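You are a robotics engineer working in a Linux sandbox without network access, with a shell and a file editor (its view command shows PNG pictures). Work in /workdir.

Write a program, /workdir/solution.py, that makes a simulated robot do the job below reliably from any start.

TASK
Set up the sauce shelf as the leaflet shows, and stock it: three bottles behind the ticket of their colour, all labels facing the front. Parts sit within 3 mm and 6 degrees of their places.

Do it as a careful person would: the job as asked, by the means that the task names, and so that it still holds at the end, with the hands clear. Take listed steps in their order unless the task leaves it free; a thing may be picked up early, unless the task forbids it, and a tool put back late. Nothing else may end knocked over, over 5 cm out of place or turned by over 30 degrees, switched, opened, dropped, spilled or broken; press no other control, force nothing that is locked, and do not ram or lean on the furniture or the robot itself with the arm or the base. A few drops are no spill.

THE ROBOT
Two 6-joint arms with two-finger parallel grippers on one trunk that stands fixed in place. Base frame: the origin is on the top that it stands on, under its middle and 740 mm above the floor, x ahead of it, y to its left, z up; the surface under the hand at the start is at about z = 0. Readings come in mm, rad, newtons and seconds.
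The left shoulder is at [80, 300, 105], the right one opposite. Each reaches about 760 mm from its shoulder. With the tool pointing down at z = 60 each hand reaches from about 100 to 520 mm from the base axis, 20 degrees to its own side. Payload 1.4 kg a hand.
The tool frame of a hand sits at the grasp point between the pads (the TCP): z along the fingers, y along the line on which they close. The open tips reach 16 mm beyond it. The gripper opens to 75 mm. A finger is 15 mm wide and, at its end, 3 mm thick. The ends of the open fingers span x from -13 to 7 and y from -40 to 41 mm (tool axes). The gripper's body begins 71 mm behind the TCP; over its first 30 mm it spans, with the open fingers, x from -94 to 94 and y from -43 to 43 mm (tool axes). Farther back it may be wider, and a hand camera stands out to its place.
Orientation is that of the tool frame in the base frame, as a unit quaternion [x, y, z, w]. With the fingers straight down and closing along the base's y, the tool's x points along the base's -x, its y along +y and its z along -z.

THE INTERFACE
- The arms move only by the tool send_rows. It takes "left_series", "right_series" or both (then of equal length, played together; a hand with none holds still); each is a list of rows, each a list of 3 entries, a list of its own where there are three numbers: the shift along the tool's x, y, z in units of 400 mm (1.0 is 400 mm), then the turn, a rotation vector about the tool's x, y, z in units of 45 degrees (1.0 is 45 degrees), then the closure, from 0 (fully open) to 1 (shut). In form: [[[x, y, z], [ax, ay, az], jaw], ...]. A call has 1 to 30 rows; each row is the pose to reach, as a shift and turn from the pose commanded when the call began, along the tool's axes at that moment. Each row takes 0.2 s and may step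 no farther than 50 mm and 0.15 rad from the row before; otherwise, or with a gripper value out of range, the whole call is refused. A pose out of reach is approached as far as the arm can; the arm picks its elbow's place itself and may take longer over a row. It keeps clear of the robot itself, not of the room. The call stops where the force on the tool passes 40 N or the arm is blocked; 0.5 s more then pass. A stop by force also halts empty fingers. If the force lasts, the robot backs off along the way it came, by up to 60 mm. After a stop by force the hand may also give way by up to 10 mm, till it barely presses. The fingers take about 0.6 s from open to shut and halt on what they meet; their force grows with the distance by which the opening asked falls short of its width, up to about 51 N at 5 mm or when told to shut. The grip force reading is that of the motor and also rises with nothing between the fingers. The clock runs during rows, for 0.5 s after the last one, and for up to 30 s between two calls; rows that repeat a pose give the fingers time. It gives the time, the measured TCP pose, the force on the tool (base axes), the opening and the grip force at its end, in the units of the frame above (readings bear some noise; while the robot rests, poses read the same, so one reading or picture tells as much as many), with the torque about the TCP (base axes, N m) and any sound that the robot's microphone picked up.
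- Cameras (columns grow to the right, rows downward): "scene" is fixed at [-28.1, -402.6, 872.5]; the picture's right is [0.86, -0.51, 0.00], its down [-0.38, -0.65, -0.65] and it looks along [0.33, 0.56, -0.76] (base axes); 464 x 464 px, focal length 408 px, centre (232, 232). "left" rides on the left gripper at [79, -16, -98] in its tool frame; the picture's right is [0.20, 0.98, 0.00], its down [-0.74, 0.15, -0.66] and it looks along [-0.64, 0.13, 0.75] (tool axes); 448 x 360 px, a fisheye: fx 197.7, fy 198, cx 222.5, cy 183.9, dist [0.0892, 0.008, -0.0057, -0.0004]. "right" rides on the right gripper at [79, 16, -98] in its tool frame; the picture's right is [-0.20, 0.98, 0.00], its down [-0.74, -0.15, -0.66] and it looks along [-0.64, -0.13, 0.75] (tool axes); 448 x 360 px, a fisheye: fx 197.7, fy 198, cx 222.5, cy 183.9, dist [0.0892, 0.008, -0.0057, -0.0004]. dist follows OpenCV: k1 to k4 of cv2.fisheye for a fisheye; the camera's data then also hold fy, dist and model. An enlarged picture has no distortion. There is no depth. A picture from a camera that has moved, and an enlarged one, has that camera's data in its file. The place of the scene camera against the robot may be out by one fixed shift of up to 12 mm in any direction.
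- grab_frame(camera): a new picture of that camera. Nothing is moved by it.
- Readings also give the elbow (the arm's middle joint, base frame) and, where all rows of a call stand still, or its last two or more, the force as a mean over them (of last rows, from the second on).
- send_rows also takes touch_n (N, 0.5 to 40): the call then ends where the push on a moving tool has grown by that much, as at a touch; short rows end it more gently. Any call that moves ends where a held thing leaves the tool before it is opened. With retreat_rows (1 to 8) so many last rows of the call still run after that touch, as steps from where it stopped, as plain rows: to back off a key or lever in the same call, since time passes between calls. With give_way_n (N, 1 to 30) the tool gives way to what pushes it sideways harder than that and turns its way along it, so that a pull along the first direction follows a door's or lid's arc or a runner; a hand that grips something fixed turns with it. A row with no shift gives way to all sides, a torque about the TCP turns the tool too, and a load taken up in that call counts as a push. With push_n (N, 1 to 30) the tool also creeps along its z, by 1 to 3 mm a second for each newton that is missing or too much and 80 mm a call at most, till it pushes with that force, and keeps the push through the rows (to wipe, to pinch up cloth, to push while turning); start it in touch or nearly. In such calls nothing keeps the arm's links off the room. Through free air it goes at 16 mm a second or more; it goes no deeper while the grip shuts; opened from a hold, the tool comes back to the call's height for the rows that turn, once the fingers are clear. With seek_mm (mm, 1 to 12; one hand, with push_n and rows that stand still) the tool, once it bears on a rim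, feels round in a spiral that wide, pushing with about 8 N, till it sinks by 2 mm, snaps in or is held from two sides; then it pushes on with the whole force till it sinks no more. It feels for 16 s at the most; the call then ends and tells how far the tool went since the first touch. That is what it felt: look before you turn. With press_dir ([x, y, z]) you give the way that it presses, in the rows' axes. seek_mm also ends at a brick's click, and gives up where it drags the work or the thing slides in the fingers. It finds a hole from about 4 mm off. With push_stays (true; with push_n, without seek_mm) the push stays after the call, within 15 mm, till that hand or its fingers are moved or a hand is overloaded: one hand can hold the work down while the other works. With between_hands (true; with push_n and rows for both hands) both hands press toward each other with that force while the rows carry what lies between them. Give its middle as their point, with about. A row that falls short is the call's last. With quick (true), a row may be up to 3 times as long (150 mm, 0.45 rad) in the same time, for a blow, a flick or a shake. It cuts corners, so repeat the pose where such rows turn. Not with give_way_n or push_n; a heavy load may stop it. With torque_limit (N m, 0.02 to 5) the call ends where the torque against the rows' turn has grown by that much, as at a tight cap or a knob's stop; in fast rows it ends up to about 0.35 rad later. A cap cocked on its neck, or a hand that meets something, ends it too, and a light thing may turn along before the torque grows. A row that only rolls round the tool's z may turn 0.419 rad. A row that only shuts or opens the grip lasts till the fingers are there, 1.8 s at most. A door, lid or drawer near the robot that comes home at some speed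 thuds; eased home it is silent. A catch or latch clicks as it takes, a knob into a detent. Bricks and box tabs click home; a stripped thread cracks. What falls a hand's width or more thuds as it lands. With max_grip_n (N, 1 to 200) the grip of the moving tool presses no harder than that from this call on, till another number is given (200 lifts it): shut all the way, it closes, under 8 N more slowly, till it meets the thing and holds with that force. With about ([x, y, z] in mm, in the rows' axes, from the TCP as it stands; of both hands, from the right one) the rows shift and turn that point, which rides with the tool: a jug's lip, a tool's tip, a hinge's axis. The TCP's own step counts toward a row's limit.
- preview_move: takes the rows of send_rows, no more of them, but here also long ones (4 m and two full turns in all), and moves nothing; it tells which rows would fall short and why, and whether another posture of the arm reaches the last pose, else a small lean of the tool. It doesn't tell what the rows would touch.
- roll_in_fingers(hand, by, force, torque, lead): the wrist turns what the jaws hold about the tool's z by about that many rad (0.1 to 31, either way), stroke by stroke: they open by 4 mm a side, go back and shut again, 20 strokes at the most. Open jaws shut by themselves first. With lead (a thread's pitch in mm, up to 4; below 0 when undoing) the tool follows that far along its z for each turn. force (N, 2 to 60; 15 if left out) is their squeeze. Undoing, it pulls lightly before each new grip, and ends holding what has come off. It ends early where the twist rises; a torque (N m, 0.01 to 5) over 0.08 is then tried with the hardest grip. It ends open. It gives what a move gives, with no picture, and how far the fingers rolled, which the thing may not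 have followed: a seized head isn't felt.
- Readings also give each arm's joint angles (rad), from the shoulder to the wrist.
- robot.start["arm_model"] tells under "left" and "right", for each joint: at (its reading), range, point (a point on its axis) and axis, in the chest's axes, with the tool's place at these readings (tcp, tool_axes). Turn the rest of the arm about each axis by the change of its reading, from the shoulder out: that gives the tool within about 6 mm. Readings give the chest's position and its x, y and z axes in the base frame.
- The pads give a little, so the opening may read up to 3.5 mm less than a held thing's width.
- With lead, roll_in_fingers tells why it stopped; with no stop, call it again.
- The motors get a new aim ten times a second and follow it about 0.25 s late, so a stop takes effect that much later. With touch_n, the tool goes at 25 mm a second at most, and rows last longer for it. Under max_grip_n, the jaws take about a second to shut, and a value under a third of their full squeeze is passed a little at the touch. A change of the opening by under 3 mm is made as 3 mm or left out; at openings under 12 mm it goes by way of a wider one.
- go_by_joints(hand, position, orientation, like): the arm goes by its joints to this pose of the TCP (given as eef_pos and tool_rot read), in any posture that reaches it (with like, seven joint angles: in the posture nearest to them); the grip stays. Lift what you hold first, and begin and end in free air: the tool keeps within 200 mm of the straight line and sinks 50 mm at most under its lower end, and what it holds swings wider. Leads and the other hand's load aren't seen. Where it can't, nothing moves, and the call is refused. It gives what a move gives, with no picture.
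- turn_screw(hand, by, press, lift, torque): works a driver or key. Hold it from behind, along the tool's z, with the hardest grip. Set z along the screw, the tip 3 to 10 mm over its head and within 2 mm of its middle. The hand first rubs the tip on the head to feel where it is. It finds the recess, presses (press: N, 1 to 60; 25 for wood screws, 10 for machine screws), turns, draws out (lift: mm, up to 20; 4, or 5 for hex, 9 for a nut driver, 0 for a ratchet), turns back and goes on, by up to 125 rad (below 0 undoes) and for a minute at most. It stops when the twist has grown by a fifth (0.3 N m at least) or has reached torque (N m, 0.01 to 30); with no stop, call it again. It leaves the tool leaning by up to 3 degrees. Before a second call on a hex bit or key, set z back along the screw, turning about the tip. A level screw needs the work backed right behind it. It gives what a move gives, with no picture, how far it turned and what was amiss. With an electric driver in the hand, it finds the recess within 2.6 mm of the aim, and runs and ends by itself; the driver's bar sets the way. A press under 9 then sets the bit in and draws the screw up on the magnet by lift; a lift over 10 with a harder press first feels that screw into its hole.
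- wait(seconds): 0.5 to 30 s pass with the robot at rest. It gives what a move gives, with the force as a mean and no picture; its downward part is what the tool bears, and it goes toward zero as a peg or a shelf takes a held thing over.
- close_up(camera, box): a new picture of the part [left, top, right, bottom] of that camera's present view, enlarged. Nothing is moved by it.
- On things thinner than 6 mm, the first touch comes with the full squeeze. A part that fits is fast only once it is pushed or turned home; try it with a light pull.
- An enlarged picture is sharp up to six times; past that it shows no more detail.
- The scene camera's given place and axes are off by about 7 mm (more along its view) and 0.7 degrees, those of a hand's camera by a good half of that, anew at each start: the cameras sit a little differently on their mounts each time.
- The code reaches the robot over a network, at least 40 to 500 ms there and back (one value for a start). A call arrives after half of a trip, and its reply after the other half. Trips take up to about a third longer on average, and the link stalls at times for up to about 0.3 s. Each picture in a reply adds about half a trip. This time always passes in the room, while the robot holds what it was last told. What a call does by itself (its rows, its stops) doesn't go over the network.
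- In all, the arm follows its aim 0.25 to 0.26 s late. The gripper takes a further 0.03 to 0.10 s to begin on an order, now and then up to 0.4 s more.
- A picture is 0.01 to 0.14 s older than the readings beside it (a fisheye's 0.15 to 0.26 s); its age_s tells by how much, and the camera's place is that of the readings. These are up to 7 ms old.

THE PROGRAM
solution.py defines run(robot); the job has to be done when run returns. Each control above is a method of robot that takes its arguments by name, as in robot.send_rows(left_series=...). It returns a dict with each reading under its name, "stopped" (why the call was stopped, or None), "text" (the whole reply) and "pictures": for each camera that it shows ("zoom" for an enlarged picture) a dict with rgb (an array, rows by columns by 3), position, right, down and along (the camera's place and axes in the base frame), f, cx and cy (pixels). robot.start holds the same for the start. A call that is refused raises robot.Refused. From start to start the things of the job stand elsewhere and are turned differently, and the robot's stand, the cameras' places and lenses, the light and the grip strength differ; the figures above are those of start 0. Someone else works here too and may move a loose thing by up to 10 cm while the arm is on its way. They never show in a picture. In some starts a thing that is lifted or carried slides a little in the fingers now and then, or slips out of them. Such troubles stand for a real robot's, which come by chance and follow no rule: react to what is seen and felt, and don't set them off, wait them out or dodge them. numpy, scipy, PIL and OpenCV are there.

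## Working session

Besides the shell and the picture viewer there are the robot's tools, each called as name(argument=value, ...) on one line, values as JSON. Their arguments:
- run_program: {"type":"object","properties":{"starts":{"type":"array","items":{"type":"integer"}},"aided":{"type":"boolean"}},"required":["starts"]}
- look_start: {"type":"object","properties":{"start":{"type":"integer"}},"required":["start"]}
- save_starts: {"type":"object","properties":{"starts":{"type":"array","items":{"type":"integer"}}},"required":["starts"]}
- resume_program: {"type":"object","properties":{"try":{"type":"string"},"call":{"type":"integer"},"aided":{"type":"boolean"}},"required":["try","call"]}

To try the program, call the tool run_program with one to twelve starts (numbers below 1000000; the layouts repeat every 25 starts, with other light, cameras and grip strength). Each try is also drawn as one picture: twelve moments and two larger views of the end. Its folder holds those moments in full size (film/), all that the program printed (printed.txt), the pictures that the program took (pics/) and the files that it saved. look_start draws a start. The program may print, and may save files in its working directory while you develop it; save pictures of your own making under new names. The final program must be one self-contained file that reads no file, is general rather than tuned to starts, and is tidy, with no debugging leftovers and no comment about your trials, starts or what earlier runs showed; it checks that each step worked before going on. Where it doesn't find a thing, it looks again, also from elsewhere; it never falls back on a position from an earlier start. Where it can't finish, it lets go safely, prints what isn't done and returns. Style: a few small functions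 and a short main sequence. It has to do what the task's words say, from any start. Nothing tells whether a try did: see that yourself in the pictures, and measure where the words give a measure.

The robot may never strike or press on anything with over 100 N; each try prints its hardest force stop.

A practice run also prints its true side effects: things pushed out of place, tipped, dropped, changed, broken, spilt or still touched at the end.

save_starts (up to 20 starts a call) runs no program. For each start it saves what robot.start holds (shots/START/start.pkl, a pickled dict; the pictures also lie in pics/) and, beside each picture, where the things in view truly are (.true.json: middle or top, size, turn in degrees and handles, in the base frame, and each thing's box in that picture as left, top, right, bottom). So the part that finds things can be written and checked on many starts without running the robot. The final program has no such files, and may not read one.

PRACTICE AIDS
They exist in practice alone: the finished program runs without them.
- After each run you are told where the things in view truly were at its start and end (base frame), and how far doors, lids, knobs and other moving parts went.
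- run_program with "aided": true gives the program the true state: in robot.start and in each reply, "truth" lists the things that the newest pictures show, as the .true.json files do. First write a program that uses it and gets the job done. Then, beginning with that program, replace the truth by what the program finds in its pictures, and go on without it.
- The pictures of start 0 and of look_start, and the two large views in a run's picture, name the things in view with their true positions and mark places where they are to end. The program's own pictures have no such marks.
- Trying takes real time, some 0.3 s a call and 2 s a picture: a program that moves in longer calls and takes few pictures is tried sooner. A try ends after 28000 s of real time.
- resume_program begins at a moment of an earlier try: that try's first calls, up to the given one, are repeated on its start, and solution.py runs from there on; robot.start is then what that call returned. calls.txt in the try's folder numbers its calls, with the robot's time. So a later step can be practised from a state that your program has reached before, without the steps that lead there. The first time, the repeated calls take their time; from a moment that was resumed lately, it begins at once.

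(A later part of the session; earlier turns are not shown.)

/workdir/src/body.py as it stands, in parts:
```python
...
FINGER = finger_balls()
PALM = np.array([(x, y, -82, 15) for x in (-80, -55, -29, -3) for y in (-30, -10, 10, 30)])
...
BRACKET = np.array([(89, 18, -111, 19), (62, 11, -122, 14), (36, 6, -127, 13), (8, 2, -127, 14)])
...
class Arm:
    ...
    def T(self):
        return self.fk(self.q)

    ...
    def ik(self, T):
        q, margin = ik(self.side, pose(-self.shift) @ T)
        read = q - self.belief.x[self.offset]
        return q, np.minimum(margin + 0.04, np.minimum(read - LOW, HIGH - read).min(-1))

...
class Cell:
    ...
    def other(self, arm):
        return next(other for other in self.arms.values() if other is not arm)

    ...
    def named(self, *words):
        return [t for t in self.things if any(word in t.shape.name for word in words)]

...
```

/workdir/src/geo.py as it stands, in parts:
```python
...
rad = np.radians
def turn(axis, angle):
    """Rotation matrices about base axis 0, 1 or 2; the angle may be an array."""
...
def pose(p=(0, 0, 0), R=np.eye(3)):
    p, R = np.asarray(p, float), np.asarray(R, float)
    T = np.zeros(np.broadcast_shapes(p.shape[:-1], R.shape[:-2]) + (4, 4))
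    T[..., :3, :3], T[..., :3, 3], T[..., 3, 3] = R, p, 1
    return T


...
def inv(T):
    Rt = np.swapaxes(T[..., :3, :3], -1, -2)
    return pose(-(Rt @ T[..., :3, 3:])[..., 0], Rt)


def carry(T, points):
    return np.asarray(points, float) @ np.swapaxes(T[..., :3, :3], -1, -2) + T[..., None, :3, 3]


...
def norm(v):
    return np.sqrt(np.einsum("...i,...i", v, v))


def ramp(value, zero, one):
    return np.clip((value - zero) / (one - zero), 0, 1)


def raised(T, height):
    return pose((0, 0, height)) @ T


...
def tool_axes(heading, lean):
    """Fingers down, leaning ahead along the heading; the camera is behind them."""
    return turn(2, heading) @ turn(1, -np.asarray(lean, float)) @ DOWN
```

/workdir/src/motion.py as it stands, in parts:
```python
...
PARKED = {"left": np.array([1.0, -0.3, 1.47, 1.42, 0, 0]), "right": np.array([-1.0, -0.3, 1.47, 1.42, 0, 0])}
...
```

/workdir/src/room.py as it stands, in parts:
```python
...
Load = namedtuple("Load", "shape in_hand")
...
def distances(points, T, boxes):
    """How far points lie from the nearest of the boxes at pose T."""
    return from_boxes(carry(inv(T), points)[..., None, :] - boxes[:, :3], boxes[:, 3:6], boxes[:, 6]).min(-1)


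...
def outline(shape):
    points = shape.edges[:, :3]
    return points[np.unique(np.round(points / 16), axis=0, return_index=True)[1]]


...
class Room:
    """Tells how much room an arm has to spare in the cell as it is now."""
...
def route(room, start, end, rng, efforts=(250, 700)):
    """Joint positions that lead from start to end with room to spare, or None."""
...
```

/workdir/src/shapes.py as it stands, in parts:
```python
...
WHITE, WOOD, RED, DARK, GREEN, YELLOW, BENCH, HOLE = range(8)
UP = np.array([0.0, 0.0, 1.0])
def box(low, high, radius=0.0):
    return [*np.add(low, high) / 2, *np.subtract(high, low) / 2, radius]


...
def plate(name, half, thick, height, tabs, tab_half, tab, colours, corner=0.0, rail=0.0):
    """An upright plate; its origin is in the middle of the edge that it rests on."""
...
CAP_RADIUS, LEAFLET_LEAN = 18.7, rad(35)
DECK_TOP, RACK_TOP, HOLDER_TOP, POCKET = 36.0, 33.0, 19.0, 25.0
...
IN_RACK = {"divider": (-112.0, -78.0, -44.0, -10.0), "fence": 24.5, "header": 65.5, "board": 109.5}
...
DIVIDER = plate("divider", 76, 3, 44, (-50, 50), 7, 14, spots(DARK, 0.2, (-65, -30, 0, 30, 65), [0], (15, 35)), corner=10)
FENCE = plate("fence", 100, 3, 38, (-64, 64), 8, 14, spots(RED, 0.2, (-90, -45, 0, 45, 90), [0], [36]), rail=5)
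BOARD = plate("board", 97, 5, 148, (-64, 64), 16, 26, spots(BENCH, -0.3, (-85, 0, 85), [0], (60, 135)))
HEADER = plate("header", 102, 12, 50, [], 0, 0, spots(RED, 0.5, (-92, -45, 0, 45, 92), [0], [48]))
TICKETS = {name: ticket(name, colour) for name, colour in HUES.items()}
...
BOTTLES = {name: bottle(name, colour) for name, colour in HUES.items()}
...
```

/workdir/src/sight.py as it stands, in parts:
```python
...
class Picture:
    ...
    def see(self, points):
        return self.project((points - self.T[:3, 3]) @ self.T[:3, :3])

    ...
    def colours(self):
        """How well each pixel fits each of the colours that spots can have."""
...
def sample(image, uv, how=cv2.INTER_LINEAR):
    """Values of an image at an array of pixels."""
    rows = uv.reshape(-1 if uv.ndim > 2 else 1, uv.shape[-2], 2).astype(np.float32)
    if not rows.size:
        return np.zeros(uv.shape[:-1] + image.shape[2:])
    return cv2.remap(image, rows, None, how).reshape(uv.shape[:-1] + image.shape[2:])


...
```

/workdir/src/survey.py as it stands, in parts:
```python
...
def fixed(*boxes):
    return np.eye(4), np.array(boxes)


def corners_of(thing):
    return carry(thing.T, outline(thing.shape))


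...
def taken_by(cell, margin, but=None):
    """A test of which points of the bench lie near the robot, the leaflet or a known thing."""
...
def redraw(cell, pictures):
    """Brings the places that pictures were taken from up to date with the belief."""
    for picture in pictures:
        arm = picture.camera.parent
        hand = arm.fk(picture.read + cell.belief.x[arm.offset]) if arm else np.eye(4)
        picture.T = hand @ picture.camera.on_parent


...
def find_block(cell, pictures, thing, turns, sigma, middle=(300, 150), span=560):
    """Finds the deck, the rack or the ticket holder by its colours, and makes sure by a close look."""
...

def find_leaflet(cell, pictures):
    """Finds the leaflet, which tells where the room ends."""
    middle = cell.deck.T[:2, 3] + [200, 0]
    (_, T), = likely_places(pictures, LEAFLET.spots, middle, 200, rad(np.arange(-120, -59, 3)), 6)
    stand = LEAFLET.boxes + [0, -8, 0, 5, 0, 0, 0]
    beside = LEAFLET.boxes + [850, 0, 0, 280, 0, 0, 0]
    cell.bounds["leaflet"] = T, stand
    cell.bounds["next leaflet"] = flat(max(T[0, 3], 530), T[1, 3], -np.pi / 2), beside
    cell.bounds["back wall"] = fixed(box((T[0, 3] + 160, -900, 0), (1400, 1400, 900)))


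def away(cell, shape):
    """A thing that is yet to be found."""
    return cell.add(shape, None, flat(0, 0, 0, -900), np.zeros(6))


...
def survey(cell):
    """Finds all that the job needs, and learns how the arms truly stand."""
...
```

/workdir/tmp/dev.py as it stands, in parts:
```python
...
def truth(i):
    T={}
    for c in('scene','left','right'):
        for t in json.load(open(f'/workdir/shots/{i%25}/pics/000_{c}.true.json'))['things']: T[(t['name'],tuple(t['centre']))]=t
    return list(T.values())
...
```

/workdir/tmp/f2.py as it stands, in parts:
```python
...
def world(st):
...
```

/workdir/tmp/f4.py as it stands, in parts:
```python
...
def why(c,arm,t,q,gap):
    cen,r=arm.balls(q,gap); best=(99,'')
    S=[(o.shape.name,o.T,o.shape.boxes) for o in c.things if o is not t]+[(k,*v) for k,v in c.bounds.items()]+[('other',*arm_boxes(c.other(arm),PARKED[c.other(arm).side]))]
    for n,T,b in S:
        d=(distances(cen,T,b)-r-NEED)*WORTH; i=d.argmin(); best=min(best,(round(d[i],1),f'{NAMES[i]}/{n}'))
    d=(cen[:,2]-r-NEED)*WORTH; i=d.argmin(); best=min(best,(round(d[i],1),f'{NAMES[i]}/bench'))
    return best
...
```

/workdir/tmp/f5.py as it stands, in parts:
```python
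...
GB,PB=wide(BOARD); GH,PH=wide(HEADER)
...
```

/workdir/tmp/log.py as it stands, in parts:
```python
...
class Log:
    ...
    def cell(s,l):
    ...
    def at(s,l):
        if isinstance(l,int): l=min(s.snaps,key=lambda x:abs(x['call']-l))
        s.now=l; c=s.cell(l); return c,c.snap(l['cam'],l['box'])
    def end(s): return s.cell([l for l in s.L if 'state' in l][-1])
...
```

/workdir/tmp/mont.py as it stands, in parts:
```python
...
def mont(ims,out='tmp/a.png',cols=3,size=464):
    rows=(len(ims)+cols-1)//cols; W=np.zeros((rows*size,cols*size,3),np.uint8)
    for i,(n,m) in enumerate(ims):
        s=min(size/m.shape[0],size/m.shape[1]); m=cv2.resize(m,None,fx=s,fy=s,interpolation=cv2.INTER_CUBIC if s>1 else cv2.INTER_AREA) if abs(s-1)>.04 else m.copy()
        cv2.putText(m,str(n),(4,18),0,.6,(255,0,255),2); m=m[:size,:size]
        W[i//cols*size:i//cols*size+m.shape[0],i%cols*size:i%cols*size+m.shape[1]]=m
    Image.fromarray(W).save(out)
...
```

```bash
cd /workdir/tmp && cat > f6.py <<'EOF'
from f5 import *
for st in (18,22,7):
    c=world(st); L=c.arms['left']; b=c.named('board')[0]; print(st,xyy(b.T),{k:(xyy(v[0]),v[1][0,:6]) for k,v in c.bounds.items() if 'wall' in k or 'leaf' in k}, 'true board',[ (t['centre'],t['yaw']) for t in truth(st) if 'board' in t['name']])
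    Q,m=L.ik(np.array([b.T@GB,raised(b.T,30)@GB])); m=m.min(0)
    for i in np.argsort(-m)[:200:20]: print('  ',PB[i].round(),m[i].round(2),why(c,L,b,Q[0,i],21),np.degrees(Q[0,i]).round())
EOF
python f6.py
```

```text
18 [357.1 615.5 -24.9] {'leaflet': (array([546.8, 139.1, -90. ]), array([  0.  ,  92.  ,  12.16, 217.  , 100.  ,  12.16])), 'side wall': (array([0., 0., 0.]), array([ 400.  , 1088.12,  450.  , 1000.  ,  311.88,  450.  ])), 'next leaflet': (array([546.8, 139.1, -90. ]), array([850.  , 100.  ,  12.16, 492.  , 100.  ,  12.16])), 'back wall': (array([0., 0., 0.]), array([1053.39,  250.  ,  450.  ,  346.61, 1150.  ,  450.  ]))} true board [([354.0, 614.0, 94.0], -25.0)]
   [-67.  38.   3. -40.] 0.22 (np.float64(-40.5), 'motor/side wall') [ 74.  37.  82.  68. -39.  78.]
   [-44.  93.   3. -60.] 0.04 (np.float64(-39.9), 'motor/side wall') [ 75.  40.  78.  79. -59.  71.]
   [-89.  58.   0.  50.] -0.01 (np.float64(-31.5), 'motor/side wall') [  72.   34.   73.   81.  -50. -100.]
   [-22. 123.   3. -30.] -0.05 (np.float64(-10.6), 'motor/side wall') [ 66.  31.  67.  82. -30.  89.]
   [ 22. 142.   3. -30.] -0.08 (np.float64(11.7), 'motor/side wall') [ 59.  31.  62.  83. -30.  97.]
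   [-44. 136.   3. -50.] -0.1 (np.float64(-36.8), 'motor/side wall') [ 73.  35.  69.  86. -49.  77.]
   [-89.  93.   0.  40.] -0.12 (np.float64(-19.6), 'motor/side wall') [ 68.  33.  64.  86. -40. -94.]
   [-89. 108.   3. -50.] -0.15 (np.float64(-49.0), 'motor/side wall') [ 79.  40.  67.  89. -48.  68.]
   [-89.  18.   0.  70.] -0.17 (np.float64(-50.0), 'fore/side wall') [  77.   47.   73.   91.  -67. -123.]
   [-67. 136.   3. -50.] -0.18 (np.float64(-46.3), 'motor/side wall') [ 76.  38.  65.  90. -49.  73.]
22 [276.2 694.4 -24.6] {'leaflet': (array([524.4, 291.5, -90. ]), array([  0.  ,  92.  ,  12.16, 217.  , 100.  ,  12.16])), 'side wall': (array([0., 0., 0.]), array([ 400.  , 1132.12,  450.  , 1000.  ,  267.88,  450.  ])), 'next leaflet': (array([530. , 291.5, -90. ]), array([850.  , 100.  ,  12.16, 492.  , 100.  ,  12.16])), 'back wall': (array([0., 0., 0.]), array([1042.19,  250.  ,  450.  ,  357.81, 1150.  ,  450.  ]))} true board [([285.0, 696.0, 94.0], -25.0)]
   [-89.  38.   3. -20.] -0.18 (np.float64(-24.2), 'motor/side wall') [ 85.  55.  42.  90. -19.  69.]
   [ 44. 108.   0.  20.] -0.34 (np.float64(71.5), 'finger/header') [ 58.  51.  25. 102. -20. -83.]
   [44. 93.  3.  0.] -0.36 (np.float64(58.8), 'finger/header') [62. 46. 39. 95. -0. 93.]
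   [ 44. 108.   0.   0.] -0.37 (np.float64(67.4), 'finger/header') [ 51.  58.  14. 108.  -0. -76.]
   [-67. 108.   3.   0.] -0.37 (np.float64(10.0), 'motor/side wall') [ 76.  58.  14. 109.  -0.  79.]
   [ 44. 108.   3.   0.] -0.38 (np.float64(61.0), 'motor/side wall') [ 62.  50.  29. 101.  -0.  93.]
   [-22. 108.   0. -10.] -0.39 (np.float64(72.2), 'finger/header') [ 56.  52.  27. 103.  10. -80.]
   [-44. 108.   0.  10.] -0.39 (np.float64(46.3), 'motor/side wall') [ 66.  51.  24. 104. -10. -91.]
   [-22. 108.   0.  20.] -0.4 (np.float64(42.6), 'motor/side wall') [ 67.  52.  23. 105. -20. -92.]
   [-89. 136.   3.  30.] -0.4 (np.float64(46.7), 'motor/side wall') [ 68.  54.  14. 111.  30.  87.]
7 [209.5 752.4   4.4] {'leaflet': (array([543.2, 414.8, -90. ]), array([  0.  ,  92.  ,  12.16, 217.  , 100.  ,  12.16])), 'side wall': (array([0., 0., 0.]), array([ 400.  , 1173.04,  450.  , 1000.  ,  226.96,  450.  ])), 'next leaflet': (array([543.2, 414.8, -90. ]), array([850.  , 100.  ,  12.16, 492.  , 100.  ,  12.16])), 'back wall': (array([0., 0., 0.]), array([1051.58,  250.  ,  450.  ,  348.42, 1150.  ,  450.  ]))} true board [([211.0, 754.0, 94.0], 5.0)]
   [-44.  58.   3. -60.] 0.31 (np.float64(12.5), 'finger/rack') [ 99.  46.  75.  67. -60.  81.]
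   [-89.  58.   3. -40.] 0.16 (np.float64(30.5), 'finger/header') [102.  43.  68.  75. -40.  81.]
   [-44. 108.   3. -40.] 0.06 (np.float64(72.2), 'finger/header') [ 96.  40.  62.  79. -40.  88.]
   [-89.  93.   3. -40.] 0.01 (np.float64(59.4), 'finger/header') [102.  42.  61.  82. -40.  81.]
   [-89.  38.   0.  70.] -0.04 (np.float64(-1.7), 'bracket/bench') [ 102.   49.   64.   87.  -69. -111.]
   [-67. 136.   3. -60.] -0.1 (np.float64(76.9), 'finger/header') [102.  45.  59.  89. -59.  75.]
   [-89. 123.   3. -50.] -0.13 (np.float64(86.5), 'finger/header') [104.  45.  56.  90. -49.  76.]
   [-67. 108.   0.  40.] -0.17 (np.float64(72.0), 'finger/header') [ 90.  41.  47.  88. -40. -84.]
   [-89. 136.   3. -60.] -0.21 (np.float64(89.8), 'finger/header') [105.  48.  54.  95. -58.  70.]
   [  0. 123.   0.  30.] -0.25 (np.float64(82.6), 'motor/side wall') [ 78.  56.  14. 101. -29. -71.]
```

```bash
cd /workdir/tmp && cat > w1.py <<'EOF'
from log import *
ims=[]
for run in ('016_start18','017_start22','017_start7','017_start5','016_start3','016_start19'):
    G=Log(run); c=G.end()
    l=[l for l in G.snaps if l['cam']=='left' and 'sweep' in l['by']][-1]
    c0,p=G.at(l); p.camera=c.cameras['left']; redraw(c,[p])
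    im=cv2.resize(p.rgb,None,fx=2,fy=2,interpolation=cv2.INTER_CUBIC)
    w=c.bounds['side wall'][1][0]; y0=w[1]-w[4]; far=corners_of(c.rack)[:,1].max(); print(run,y0,far)
    for dy,col in ((0,(255,0,0)),(100,(0,0,255)),(200,(255,255,0))):
        for u in p.see(np.c_[np.arange(-100,700,20),np.full(40,y0+dy),np.zeros(40)]): cv2.circle(im,tuple(np.int32(u*2)),2,col,-1)
    ims.append((run,im))
mont(ims,'/workdir/tmp/a.png',cols=3,size=640)
EOF
python w1.py
```

```text
016_start18 776.2407026805131 675.5886944429415
017_start22 864.2407026805131 753.918149745566
017_start7 946.0833194410461 776.1431306491766
017_start5 754.0833194410461 618.7473449817918
016_start3 867.8297817143962 735.7860141783699
016_start19 776.8364489548367 630.0881744492467
```

View /workdir/tmp/a.png

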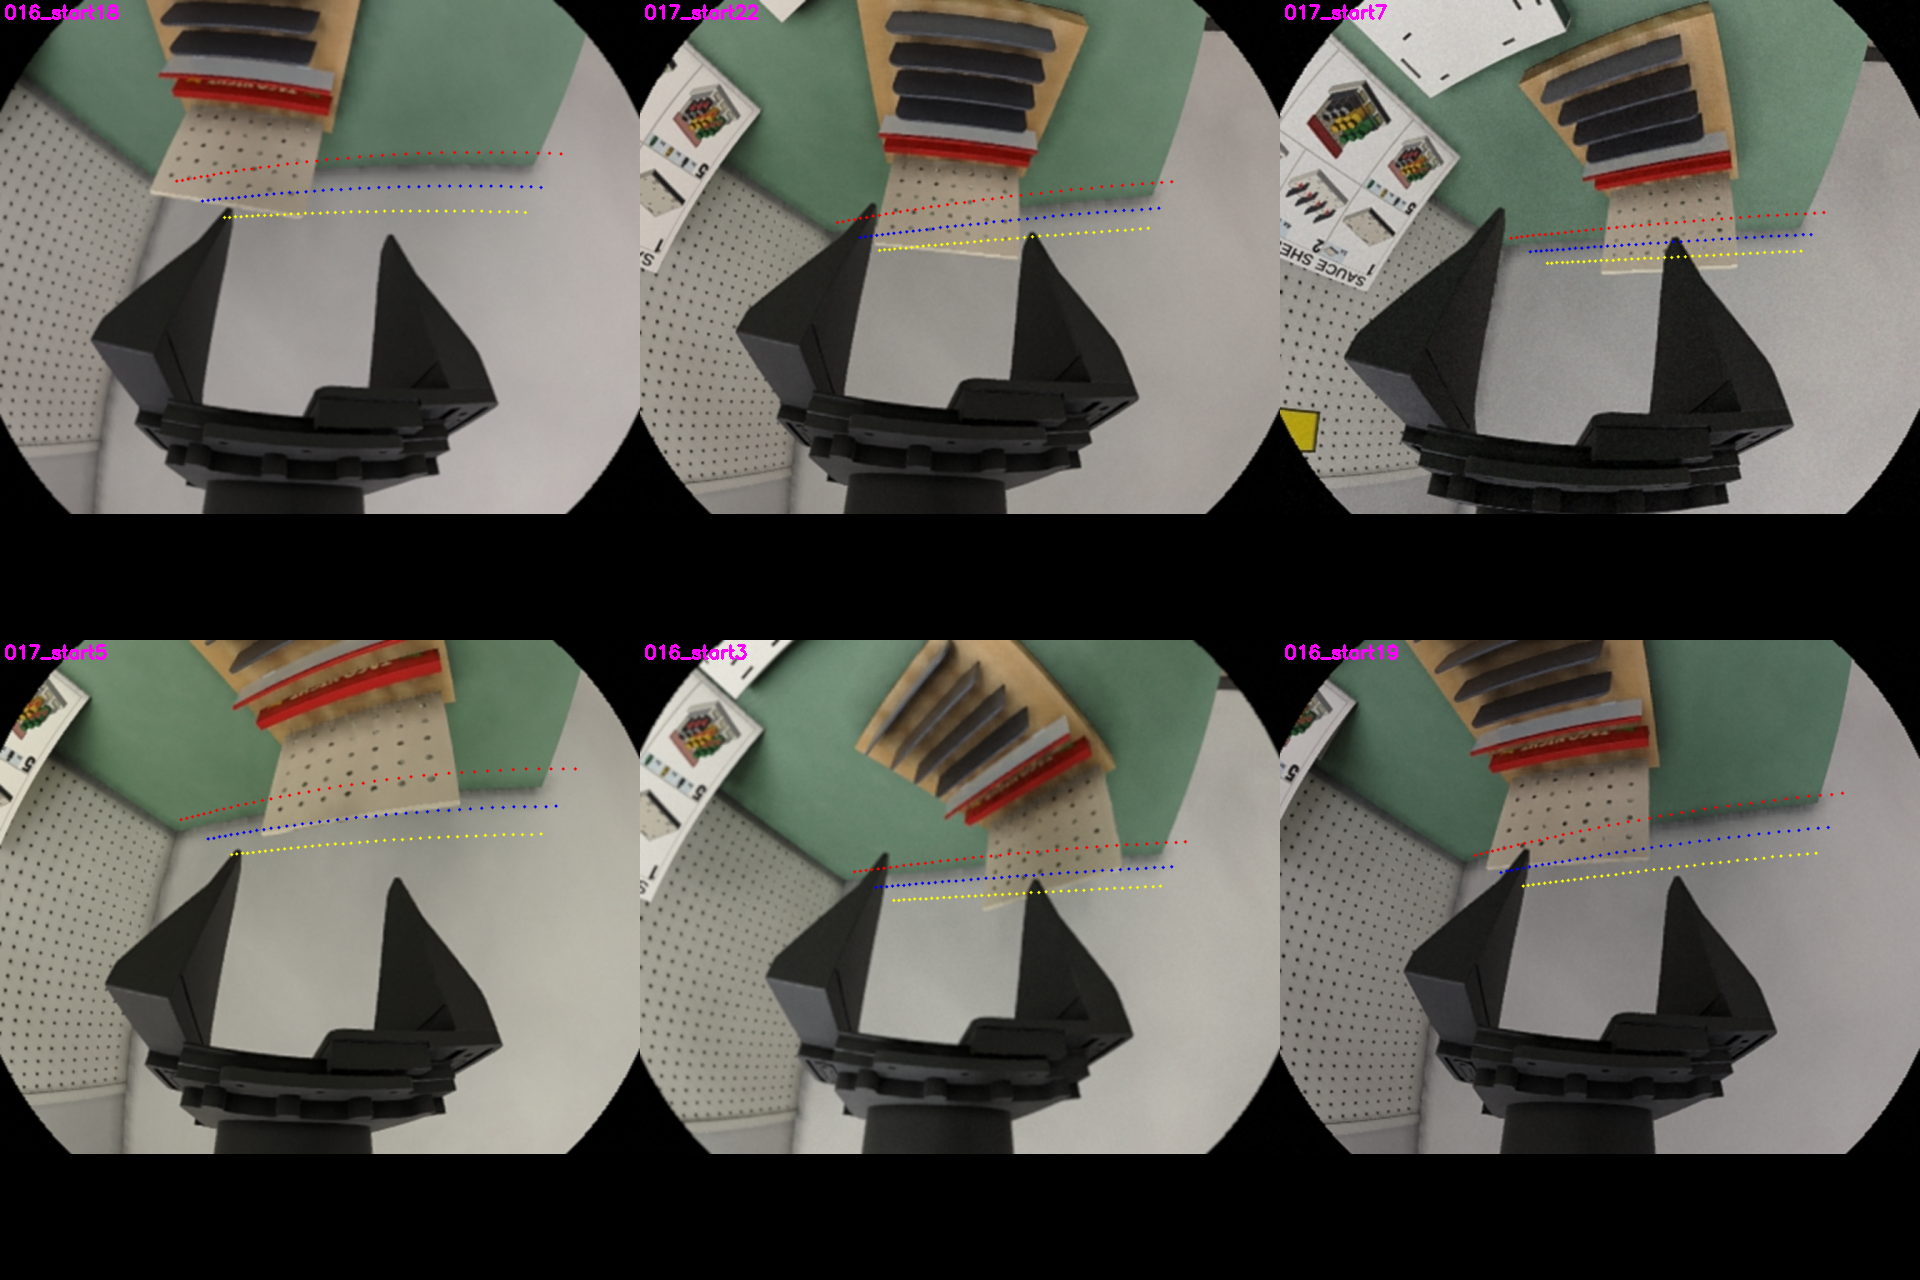

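```bash
cd /workdir
cat > src/plan.py <<'EOF'
from survey import *

# A place is a pose on a parent (None is the bench). Grasps are poses of the tool on a thing, each with
# the width between the pads and the poses that the tool can back off to. A way is a list of poses
# that lead into a place, in its axes. A hold is a grasp at one place, and a leg joins two holds.
Place = namedtuple("Place", "parent local")
Grasp = namedtuple("Grasp", "tool width exits merit")
Hold = namedtuple("Hold", "ease arm grasp place outside way")
Leg = namedtuple("Leg", "pick put")


def kind(thing):
    return thing.shape.name.split()[-1]


def is_round(shape):
    return shape.boxes[0, 6] > 0


def opening_for(grasp, letting_go):
    return grasp.width + (7.0 if letting_go else 16.0)


def depth_at(thing, place):
    """How deep a thing sits in what it stands on."""
    if kind(thing) == "header" and place.parent:
        return POCKET if place.parent.shape is BOARD else RACK_TOP - place.local[2, 3]
    return -(thing.shape.boxes[:, 2] - thing.shape.boxes[:, 5]).min()


def place_of(thing):
    return Place(thing.parent, thing.on_parent)


def pose_of(place):
    return place.parent.T @ place.local if place.parent else place.local


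def trial_grasps(shape):
    """Rows of x, z, heading, lean, width and merit."""
    if is_round(shape):
        return [(0, 113, heading, lean, 2 * CAP_RADIUS, 1 - abs(lean - 25) / 300)
                for heading in range(0, 360, 10) for lean in (-30, -20, -10, 0, 10, 20, 30, 35, 40, 45, 50, 60)]
    half, thick, top = shape.boxes[0, 3:6] * [1, 2, 2]
    depths = {"header": (4, 14, 26), "board": (12, 30, 55, 85, 110, 130)}.get(shape.name, (7,))
    by_faces = [(x * half, top - depth, heading, lean, thick, 1 - 0.3 * abs(x) - abs(lean - 15) / 400)
                for x in (-0.88, -0.6, -0.3, 0, 0.3, 0.6, 0.88) if abs(x) * half < half - 10
                for depth in depths for heading in (0, 180) for lean in range(-50, 81, 10)]
    by_edges = [(0, top - 5, heading, lean, 2 * half, 0.4) for heading in (-90, 90) for lean in (0, 10, 20)]
    return by_faces + by_edges * (half < 30)


def exit_along(shape, tool, direction):
    """Where the open hand is clear of a thing after moving that way, if it is not in its own way."""
    poses = pose(np.outer(np.arange(0.0, 125, 10), direction)) @ tool
    hand = np.vstack([PALM, BRACKET * [1, 0, 1, 1]])
    free = (distances(carry(poses, hand[:, :3]), np.eye(4), shape.boxes) - hand[:, 3]).min(1) > 8
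    clear = distances(carry(poses, FINGER[:, :3] * [1, 0, 1]), np.eye(4), shape.boxes).min(1) > 10
    clear[:3] = False
    return poses[clear.argmax()] if clear.any() and free[:clear.argmax() + 1].all() else None


def grasps_for(shape):
    """The grasps in which the pads lie well on a thing and the rest of the hand is clear of it."""
    grasps = []
    for x, z, heading, lean, width, merit in trial_grasps(shape):
        tool = pose((x, 0, z), tool_axes(rad(heading), rad(lean)))
        exits = [exit_along(shape, tool, direction) for direction in (-tool[:3, 2], UP, (np.sign(x), 0, 0.2))]
        exits = [T for T in exits if T is not None]
        if exits and distances(at(tool, (0, 0, 12))[None], np.eye(4), shape.boxes) < 1:
            grasps.append(Grasp(tool, width, np.array((exits * 3)[:3]), merit))
    return grasps


GRASPS = {shape.name: grasps_for(shape) for shape in (DIVIDER, FENCE, BOARD, HEADER, *TICKETS.values(), *BOTTLES.values())}


def load_room(cell, thing, poses):
    """How far a thing at each of these poses stays from the others."""
    points = carry(poses, outline(thing.shape))
    solids = [(t.T, t.shape.boxes) for t in cell.things if t is not thing] + list(cell.bounds.values())
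    return np.min([distances(points, T, boxes).min(-1) for T, boxes in solids
                   if (abs(carry(inv(T), poses[:, :3, 3])[:, None] - boxes[:, :3]) < boxes[:, 3:6] + 220).all(2).any()]
                  + [np.full(len(poses), 99.0)], 0)


def ways_to(cell, thing, place):
    """The ways into or out of a place that the thing fits through, each with its merit."""
    depth, parent = depth_at(thing, place), place.parent.shape.name if place.parent else "bench"
    if parent == "bench" and not is_round(thing.shape):
        return [(1.0, np.eye(4)[None])]
    if parent == "deck" and is_round(thing.shape):
        ways = [(1 - ahead / 900, pose([(0, -ahead, 52), (0, -ahead, 7), (0, 0, 5)])) for ahead in (0, 8, 45, 95)]
    elif parent in ("deck", "board"):
        aside = {"board": 14, "fence": -10, "ticket": -5, "header": -16}.get(kind(thing), 0) * np.sign(place.local[0, 0])
        ways = [(merit, pose([(0, aside, depth + up), (0, 0, depth + 4)])) for merit, up in ((1.0, 24), (0.85, 9))]
    else:
        ways = [(1.0, pose([(0, 0, 128 if is_round(thing.shape) else depth + 50)])), (0.9, pose([(0, 0, depth + 12)]))]
        ways += [(0.6, pose([(0, 0, depth + 12), (0, 0, depth + 2)], turn(0, rad([2.5 * tilt, tilt]))))
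                 for tilt in (-6, 6) if not is_round(thing.shape)]
    return [(merit, way) for merit, way in ways if load_room(cell, thing, pose_of(place) @ way).min() > 1.0]


def reach_ease(arm, tools, exact=True):
    return ramp(arm.ik(tools)[1], *((-0.02, 0.14) if exact else (-0.02, 0.06)))


def holds_at(cell, thing, place, arm, grasps, letting_go, other_at=None):
    """For each grasp, how easily the hand gets at a thing in a place and moves it in or out."""
    T, ways, holds = pose_of(place), ways_to(cell, thing, place), []
    for _, alike in itertools.groupby(grasps, lambda grasp: grasp.width):
        alike = list(alike)
        tools, exits = np.array([g.tool for g in alike]), np.array([g.exits for g in alike]).swapaxes(0, 1)
        room = Room(cell, arm, opening_for(alike[0], letting_go), skip=[thing],
                    other_at=PARKED[cell.other(arm).side] if other_at is None else other_at)

        def ease_of(poses, so_far, exact):
            ease = np.minimum(so_far, reach_ease(arm, poses, exact))
            ease[ease > 0] = np.minimum(ease[ease > 0], ramp(room(arm.ik(poses[ease > 0])[0]), -2.0, 4.0))
            return ease

        there = ease_of(T @ tools, 1.0, True)
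        outs = np.array([ease_of(T @ poses, there, False) * (1 - 0.02 * i) for i, poses in enumerate(exits)])
        eases = [0 * there]
        for merit, way in ways:
            ease = outs.max(0)
            for i, step in enumerate(way[::-1]):
                ease = ease_of(T @ step @ tools, ease, letting_go and i == 0)
            eases.append(merit * ease)
        holds += [Hold(g.merit * ease[best], arm, g, place, g.exits[out], ways[best - 1][1] if best else None)
                  for g, out, ease, best in zip(alike, outs.argmax(0), np.transpose(eases), np.argmax(eases, 0))]
    return holds


def joints_at(hold, step=np.eye(4)):
    return hold.arm.ik(pose_of(hold.place) @ step @ hold.grasp.tool)[0]


def ease_of_legs(legs):
    return min(hold.ease for leg in legs for hold in leg)


def has_route(cell, thing, leg):
    """Whether the arm can get from where the thing has been lifted to where it starts down."""
    arm, grasp = leg.pick.arm, leg.pick.grasp
    room = Room(cell, arm, grasp.width, Load(thing.shape, inv(grasp.tool)), [thing], PARKED[cell.other(arm).side])
    return route(room, *(joints_at(hold, hold.way[0]) for hold in leg), cell.rng, (250,)) is not None


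def some_of(cell, holds, count):
    """A varied choice among the better holds."""
    least = 0.6 * max(hold.ease for hold in holds)
    holds = [hold for hold in holds if hold.ease > least]
    return [holds[i] for i in sorted(cell.rng.permutation(len(holds))[:count])]


def best_at(cell, thing, place, holds, letting_go, other_at=None):
    """The best of these holds' grasps for another place: the hold there and the hold that it came from."""
    pairs = [pair for arm, own in ((arm, [h for h in holds if h.arm is arm]) for arm in cell.arms.values())
             for pair in zip(holds_at(cell, thing, place, arm, [h.grasp for h in own], letting_go, other_at), own)]
    return max(pairs, key=lambda pair: min(pair[0].ease, pair[1].ease) + cell.rng.uniform(0, 0.15) * (pair[0].ease > 0))


def halfway_poses(cell, thing):
    """Where a grasp could be changed: free spots of the bench for a bottle, the air for a plate."""
    if is_round(thing.shape):
        spots = np.array([*itertools.product(np.arange(130, 520, 30.0), np.arange(-330, 560, 30.0), [0]), thing.T[:3, 3] * [1, 1, 0]])
        spots, tilts = spots[~taken_by(cell, 40, thing)(spots)], [0]
    else:
        spots, tilts = np.array(list(itertools.product((230, 300, 370), (-120, -40, 40, 120), (130, 170, 220)))), (-25, 0, 25)
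    turns = (turn(2, rad(np.arange(0, 360, 15)))[:, None] @ turn(1, rad(tilts))).reshape(-1, 3, 3)
    return pose(spots[:, None], turns).reshape(-1, 4, 4)


def relays(cell, thing, picks, puts):
    """Pairs of legs with a change of grasp between them."""
    picks, puts, found = some_of(cell, picks, 30), some_of(cell, puts, 30), []
    if not picks or not puts:
        return []
    poses = halfway_poses(cell, thing)
    promise = [np.max([np.minimum(h.ease, np.minimum(reach_ease(h.arm, poses @ h.grasp.tool),
                                                     reach_ease(h.arm, raised(poses @ h.grasp.tool, 50), False)))
                       for h in holds], 0) for holds in (picks, puts)]
    promise = np.min(promise, 0)
    poses = poses[np.argsort(norm(poses[:, :2, 3] - thing.T[:2, 3]) / 4000 - promise - cell.rng.uniform(0, 0.1, len(poses)))[:1200]]
    for T in poses[load_room(cell, thing, raised(poses, 1)) > (18 if is_round(thing.shape) else 35)][:70]:
        put, pick = best_at(cell, thing, Place(None, T), picks, True)
        onward = best_at(cell, thing, put.place, puts, False, None if is_round(thing.shape) else joints_at(put))
        if not is_round(thing.shape):
            put, _ = best_at(cell, thing, put.place, [pick], True, joints_at(onward[0]))
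        found.append([Leg(pick, put), Leg(*onward)])
        if sum(ease_of_legs(legs) > 0.85 * promise.max() for legs in found) > 3:
            break
    return found


def first_with_route(cell, thing, options):
    options = sorted((legs for legs in options if ease_of_legs(legs) > 0), key=lambda legs: -ease_of_legs(legs))
    return next((legs for legs in options[:3] + options[3::6][:4] if all(has_route(cell, thing, leg) for leg in legs)), [])


def plan(cell, thing, places, may_relay=True):
    """The legs that bring a thing to one of the places; none if no way is found."""
    grasps, arms = GRASPS[thing.shape.name], list(cell.arms.values())
    picks = {arm: holds_at(cell, thing, place_of(thing), arm, grasps, False) for arm in arms}
    puts = {arm: [hold for place in places for hold in holds_at(cell, thing, place, arm, grasps, True)] for arm in arms}
    legs = first_with_route(cell, thing, [[Leg(*holds)] for arm in arms for holds in zip(picks[arm] * len(places), puts[arm])])
    if is_round(thing.shape):
        sides = [(sum(picks.values(), []), sum(puts.values(), []))]
    else:
        sides = [(picks[arm], puts[cell.other(arm)]) for arm in arms if kind(thing) != "ticket"]
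    for these, those in sides * may_relay:
        enough = 1.7 * ease_of_legs(legs) if legs else 0.0
        if min(max(hold.ease for hold in these), max(hold.ease for hold in those)) > enough:
            options = [option for option in relays(cell, thing, these, those) if ease_of_legs(option) > enough]
            legs = first_with_route(cell, thing, options) or legs
    return legs
EOF
python - <<'EOF'
import re
s=open('/workdir/src/survey.py').read()
s=s.replace('''def away(cell, shape):''','''def find_side_wall(cell, pictures):
    """Finds where the bench ends beyond the rack."""
    least = at(cell.rack.T, (0, IN_RACK["board"], 0))[1] + 160
    points = np.array([[(x, least + y, 0) for y in range(-40, 200, 5)] for x in range(0, 500, 20)])
    views = [sample(p.colours()[BENCH] * p.clear, p.see(points)) > 0.5 for p in pictures if p.camera is cell.cameras["left"]]
    beyond = 5 * np.percentile(np.cumprod(views, 2).sum(2).max(0), 80) - 50
    cell.bounds["side wall"] = fixed(box((-600, least + max(beyond, 0), 0), (1400, 1400, 900)))


def away(cell, shape):''')
s=s.replace('''    find_leaflet(cell, pictures)
    find_block(cell, pictures, cell.holder''','''    find_leaflet(cell, pictures)
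    find_side_wall(cell, pictures)
    find_block(cell, pictures, cell.holder''')
open('/workdir/src/survey.py','w').write(s)
EOF
cd tmp && cat > w1.py <<'EOF'
from log import *
ims=[]
for run in ('016_start18','017_start22','017_start7','017_start5','016_start3','016_start19','017_start0','017_start1','017_start6','017_start14','017_start23','016_start4'):
    G=Log(run); c=G.end(); P=[]
    for l in G.snaps:
        if l['cam']=='left' and l['box'] is None and l['call']<75:
            c0,p=G.at(l); p.camera=c.cameras['left']; p.sw='sweep' in l['by']; P.append(p)
    redraw(c,P); w=c.bounds['side wall'][1][0]; y1=w[1]-w[4]; find_side_wall(c,P); p=[p for p in P if p.sw][-1]
    im=cv2.resize(p.rgb,None,fx=2,fy=2,interpolation=cv2.INTER_CUBIC)
    w=c.bounds['side wall'][1][0]; y0=w[1]-w[4]; print(run,round(y1),round(y0))
    for u in p.see(np.c_[np.arange(-100,700,20),np.full(40,y0),np.zeros(40)]): cv2.circle(im,tuple(np.int32(u*2)),2,(255,0,0),-1)
    ims.append((run,im[100:500,250:850]))
mont(ims,'/workdir/tmp/a.png',cols=4,size=400)
EOF
python w1.py
```

```text
Traceback (most recent call last):
  File "/workdir/tmp/w1.py", line 1, in <module>
    from log import *
  File "/workdir/tmp/log.py", line 6, in <module>
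    if os.path.exists(f'/workdir/src/{_m}.py'): globals().update({k:v for k,v in vars(importlib.import_module(_m)).items() if not k.startswith('__')})
                                                                                      ~~~~~~~~~~~~~~~~~~~~~~~^^^^
  File "/workdir/src/plan.py", line 75, in <module>
    GRASPS = {shape.name: grasps_for(shape) for shape in (DIVIDER, FENCE, BOARD, HEADER, *TICKETS.values(), *BOTTLES.values())}
                          ~~~~~~~~~~^^^^^^^
  File "/workdir/src/plan.py", line 66, in grasps_for
    for x, z, heading, lean, width, merit in trial_grasps(shape):
                                             ~~~~~~~~~~~~^^^^^^^
  File "/workdir/src/plan.py", line 50, in trial_grasps
    return by_faces + by_edges * (half < 30)
                      ~~~~~~~~~^~~~~~~~~~~~~
TypeError: can't multiply sequence by non-int of type 'numpy.bool'
```

View /workdir/tmp/a.png

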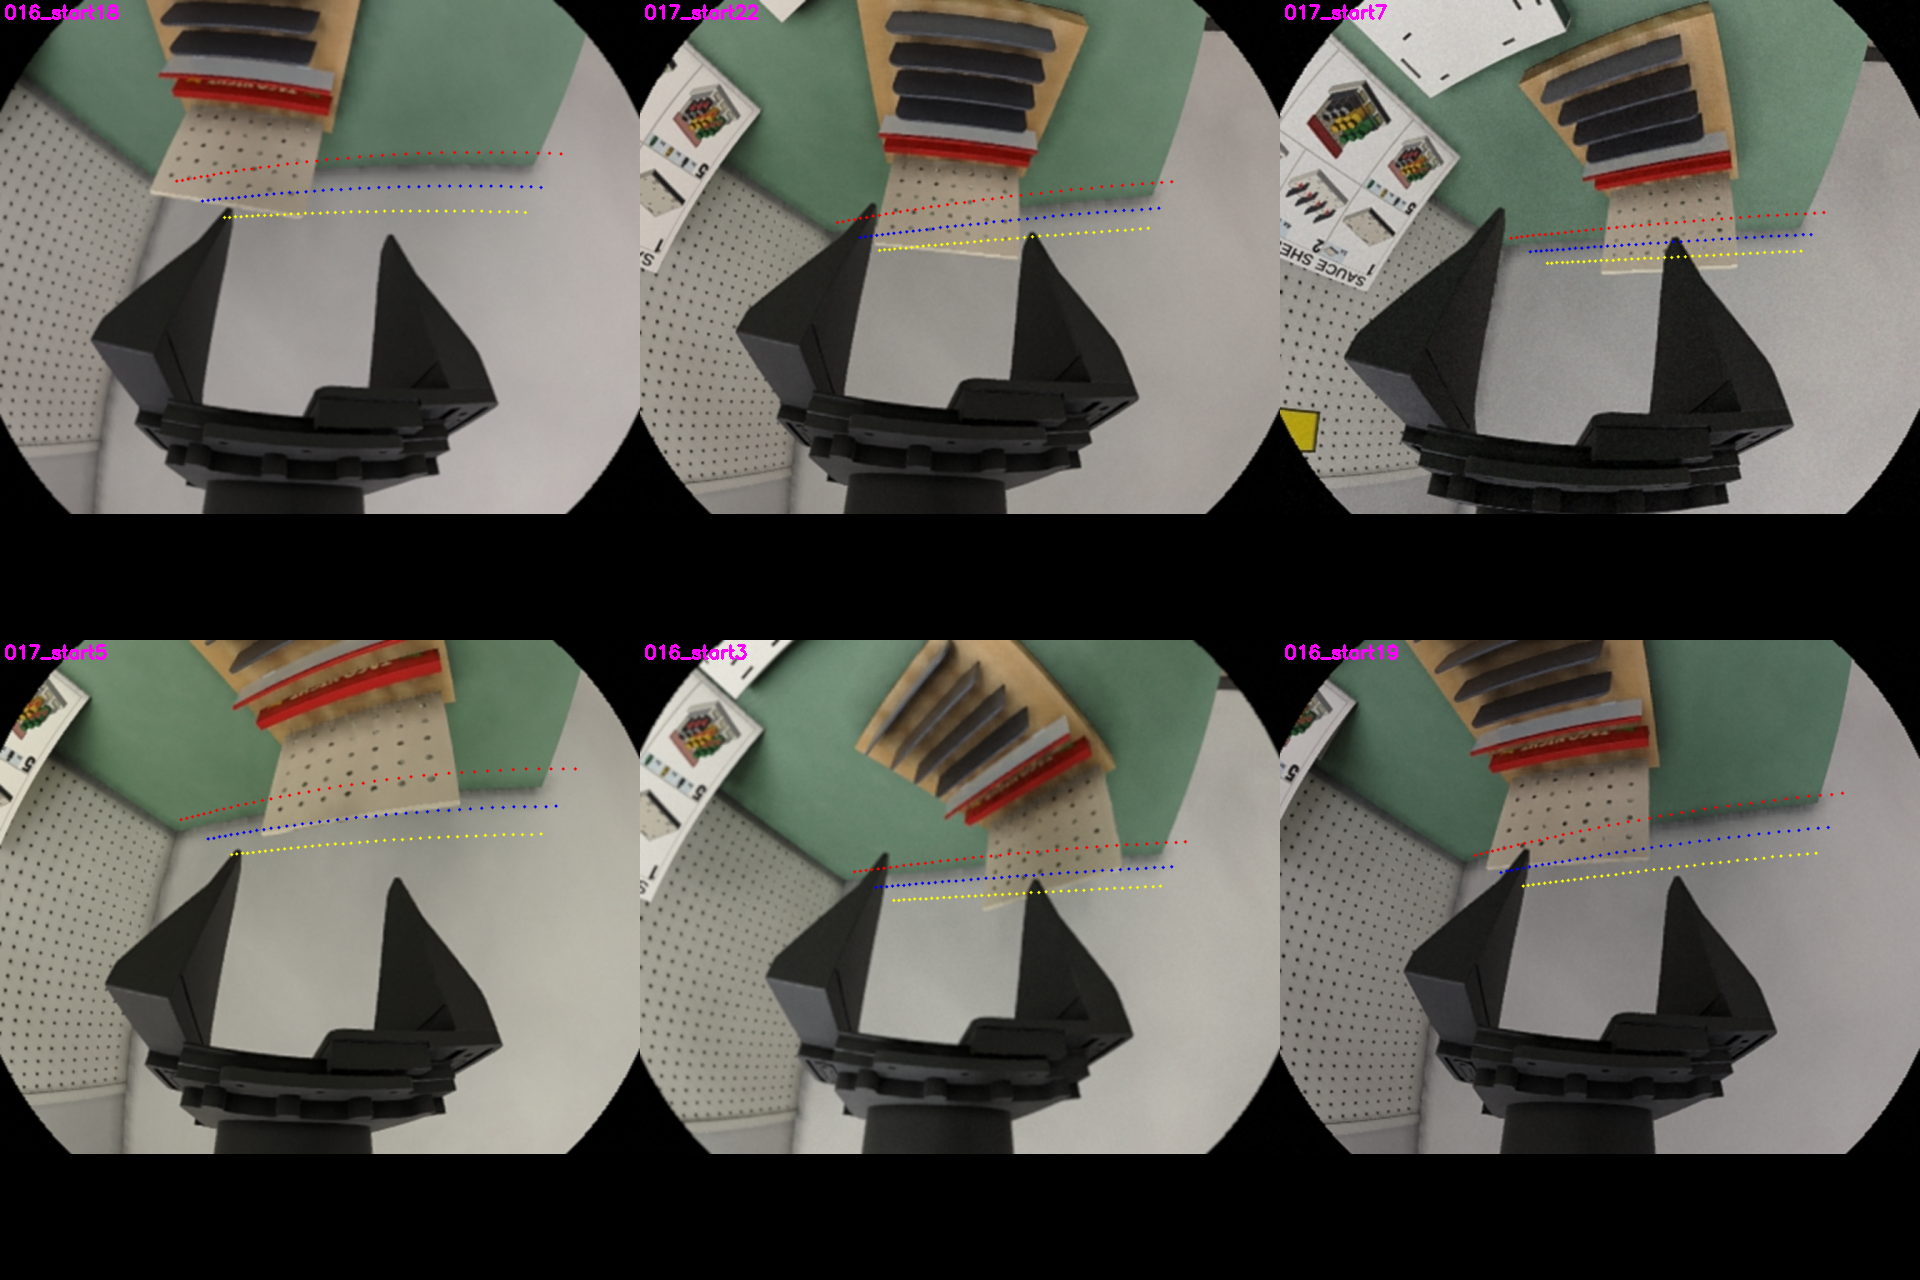

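```bash
cd /workdir/tmp && sed -i 's/return by_faces + by_edges \* (half < 30)/return by_faces + by_edges * ("ticket" in shape.name)/' ../src/plan.py && time python w1.py
```

```text
016_start18 776 801
017_start22 864 899
017_start7 946 993
017_start5 754 788
016_start3 868 895
016_start19 777 786
017_start0 753 790
017_start1 785 791
017_start6 746 793
017_start14 863 900
017_start23 775 790
016_start4 778 788
real	0m6.213s
user	0m6.023s
sys	0m0.323s
```

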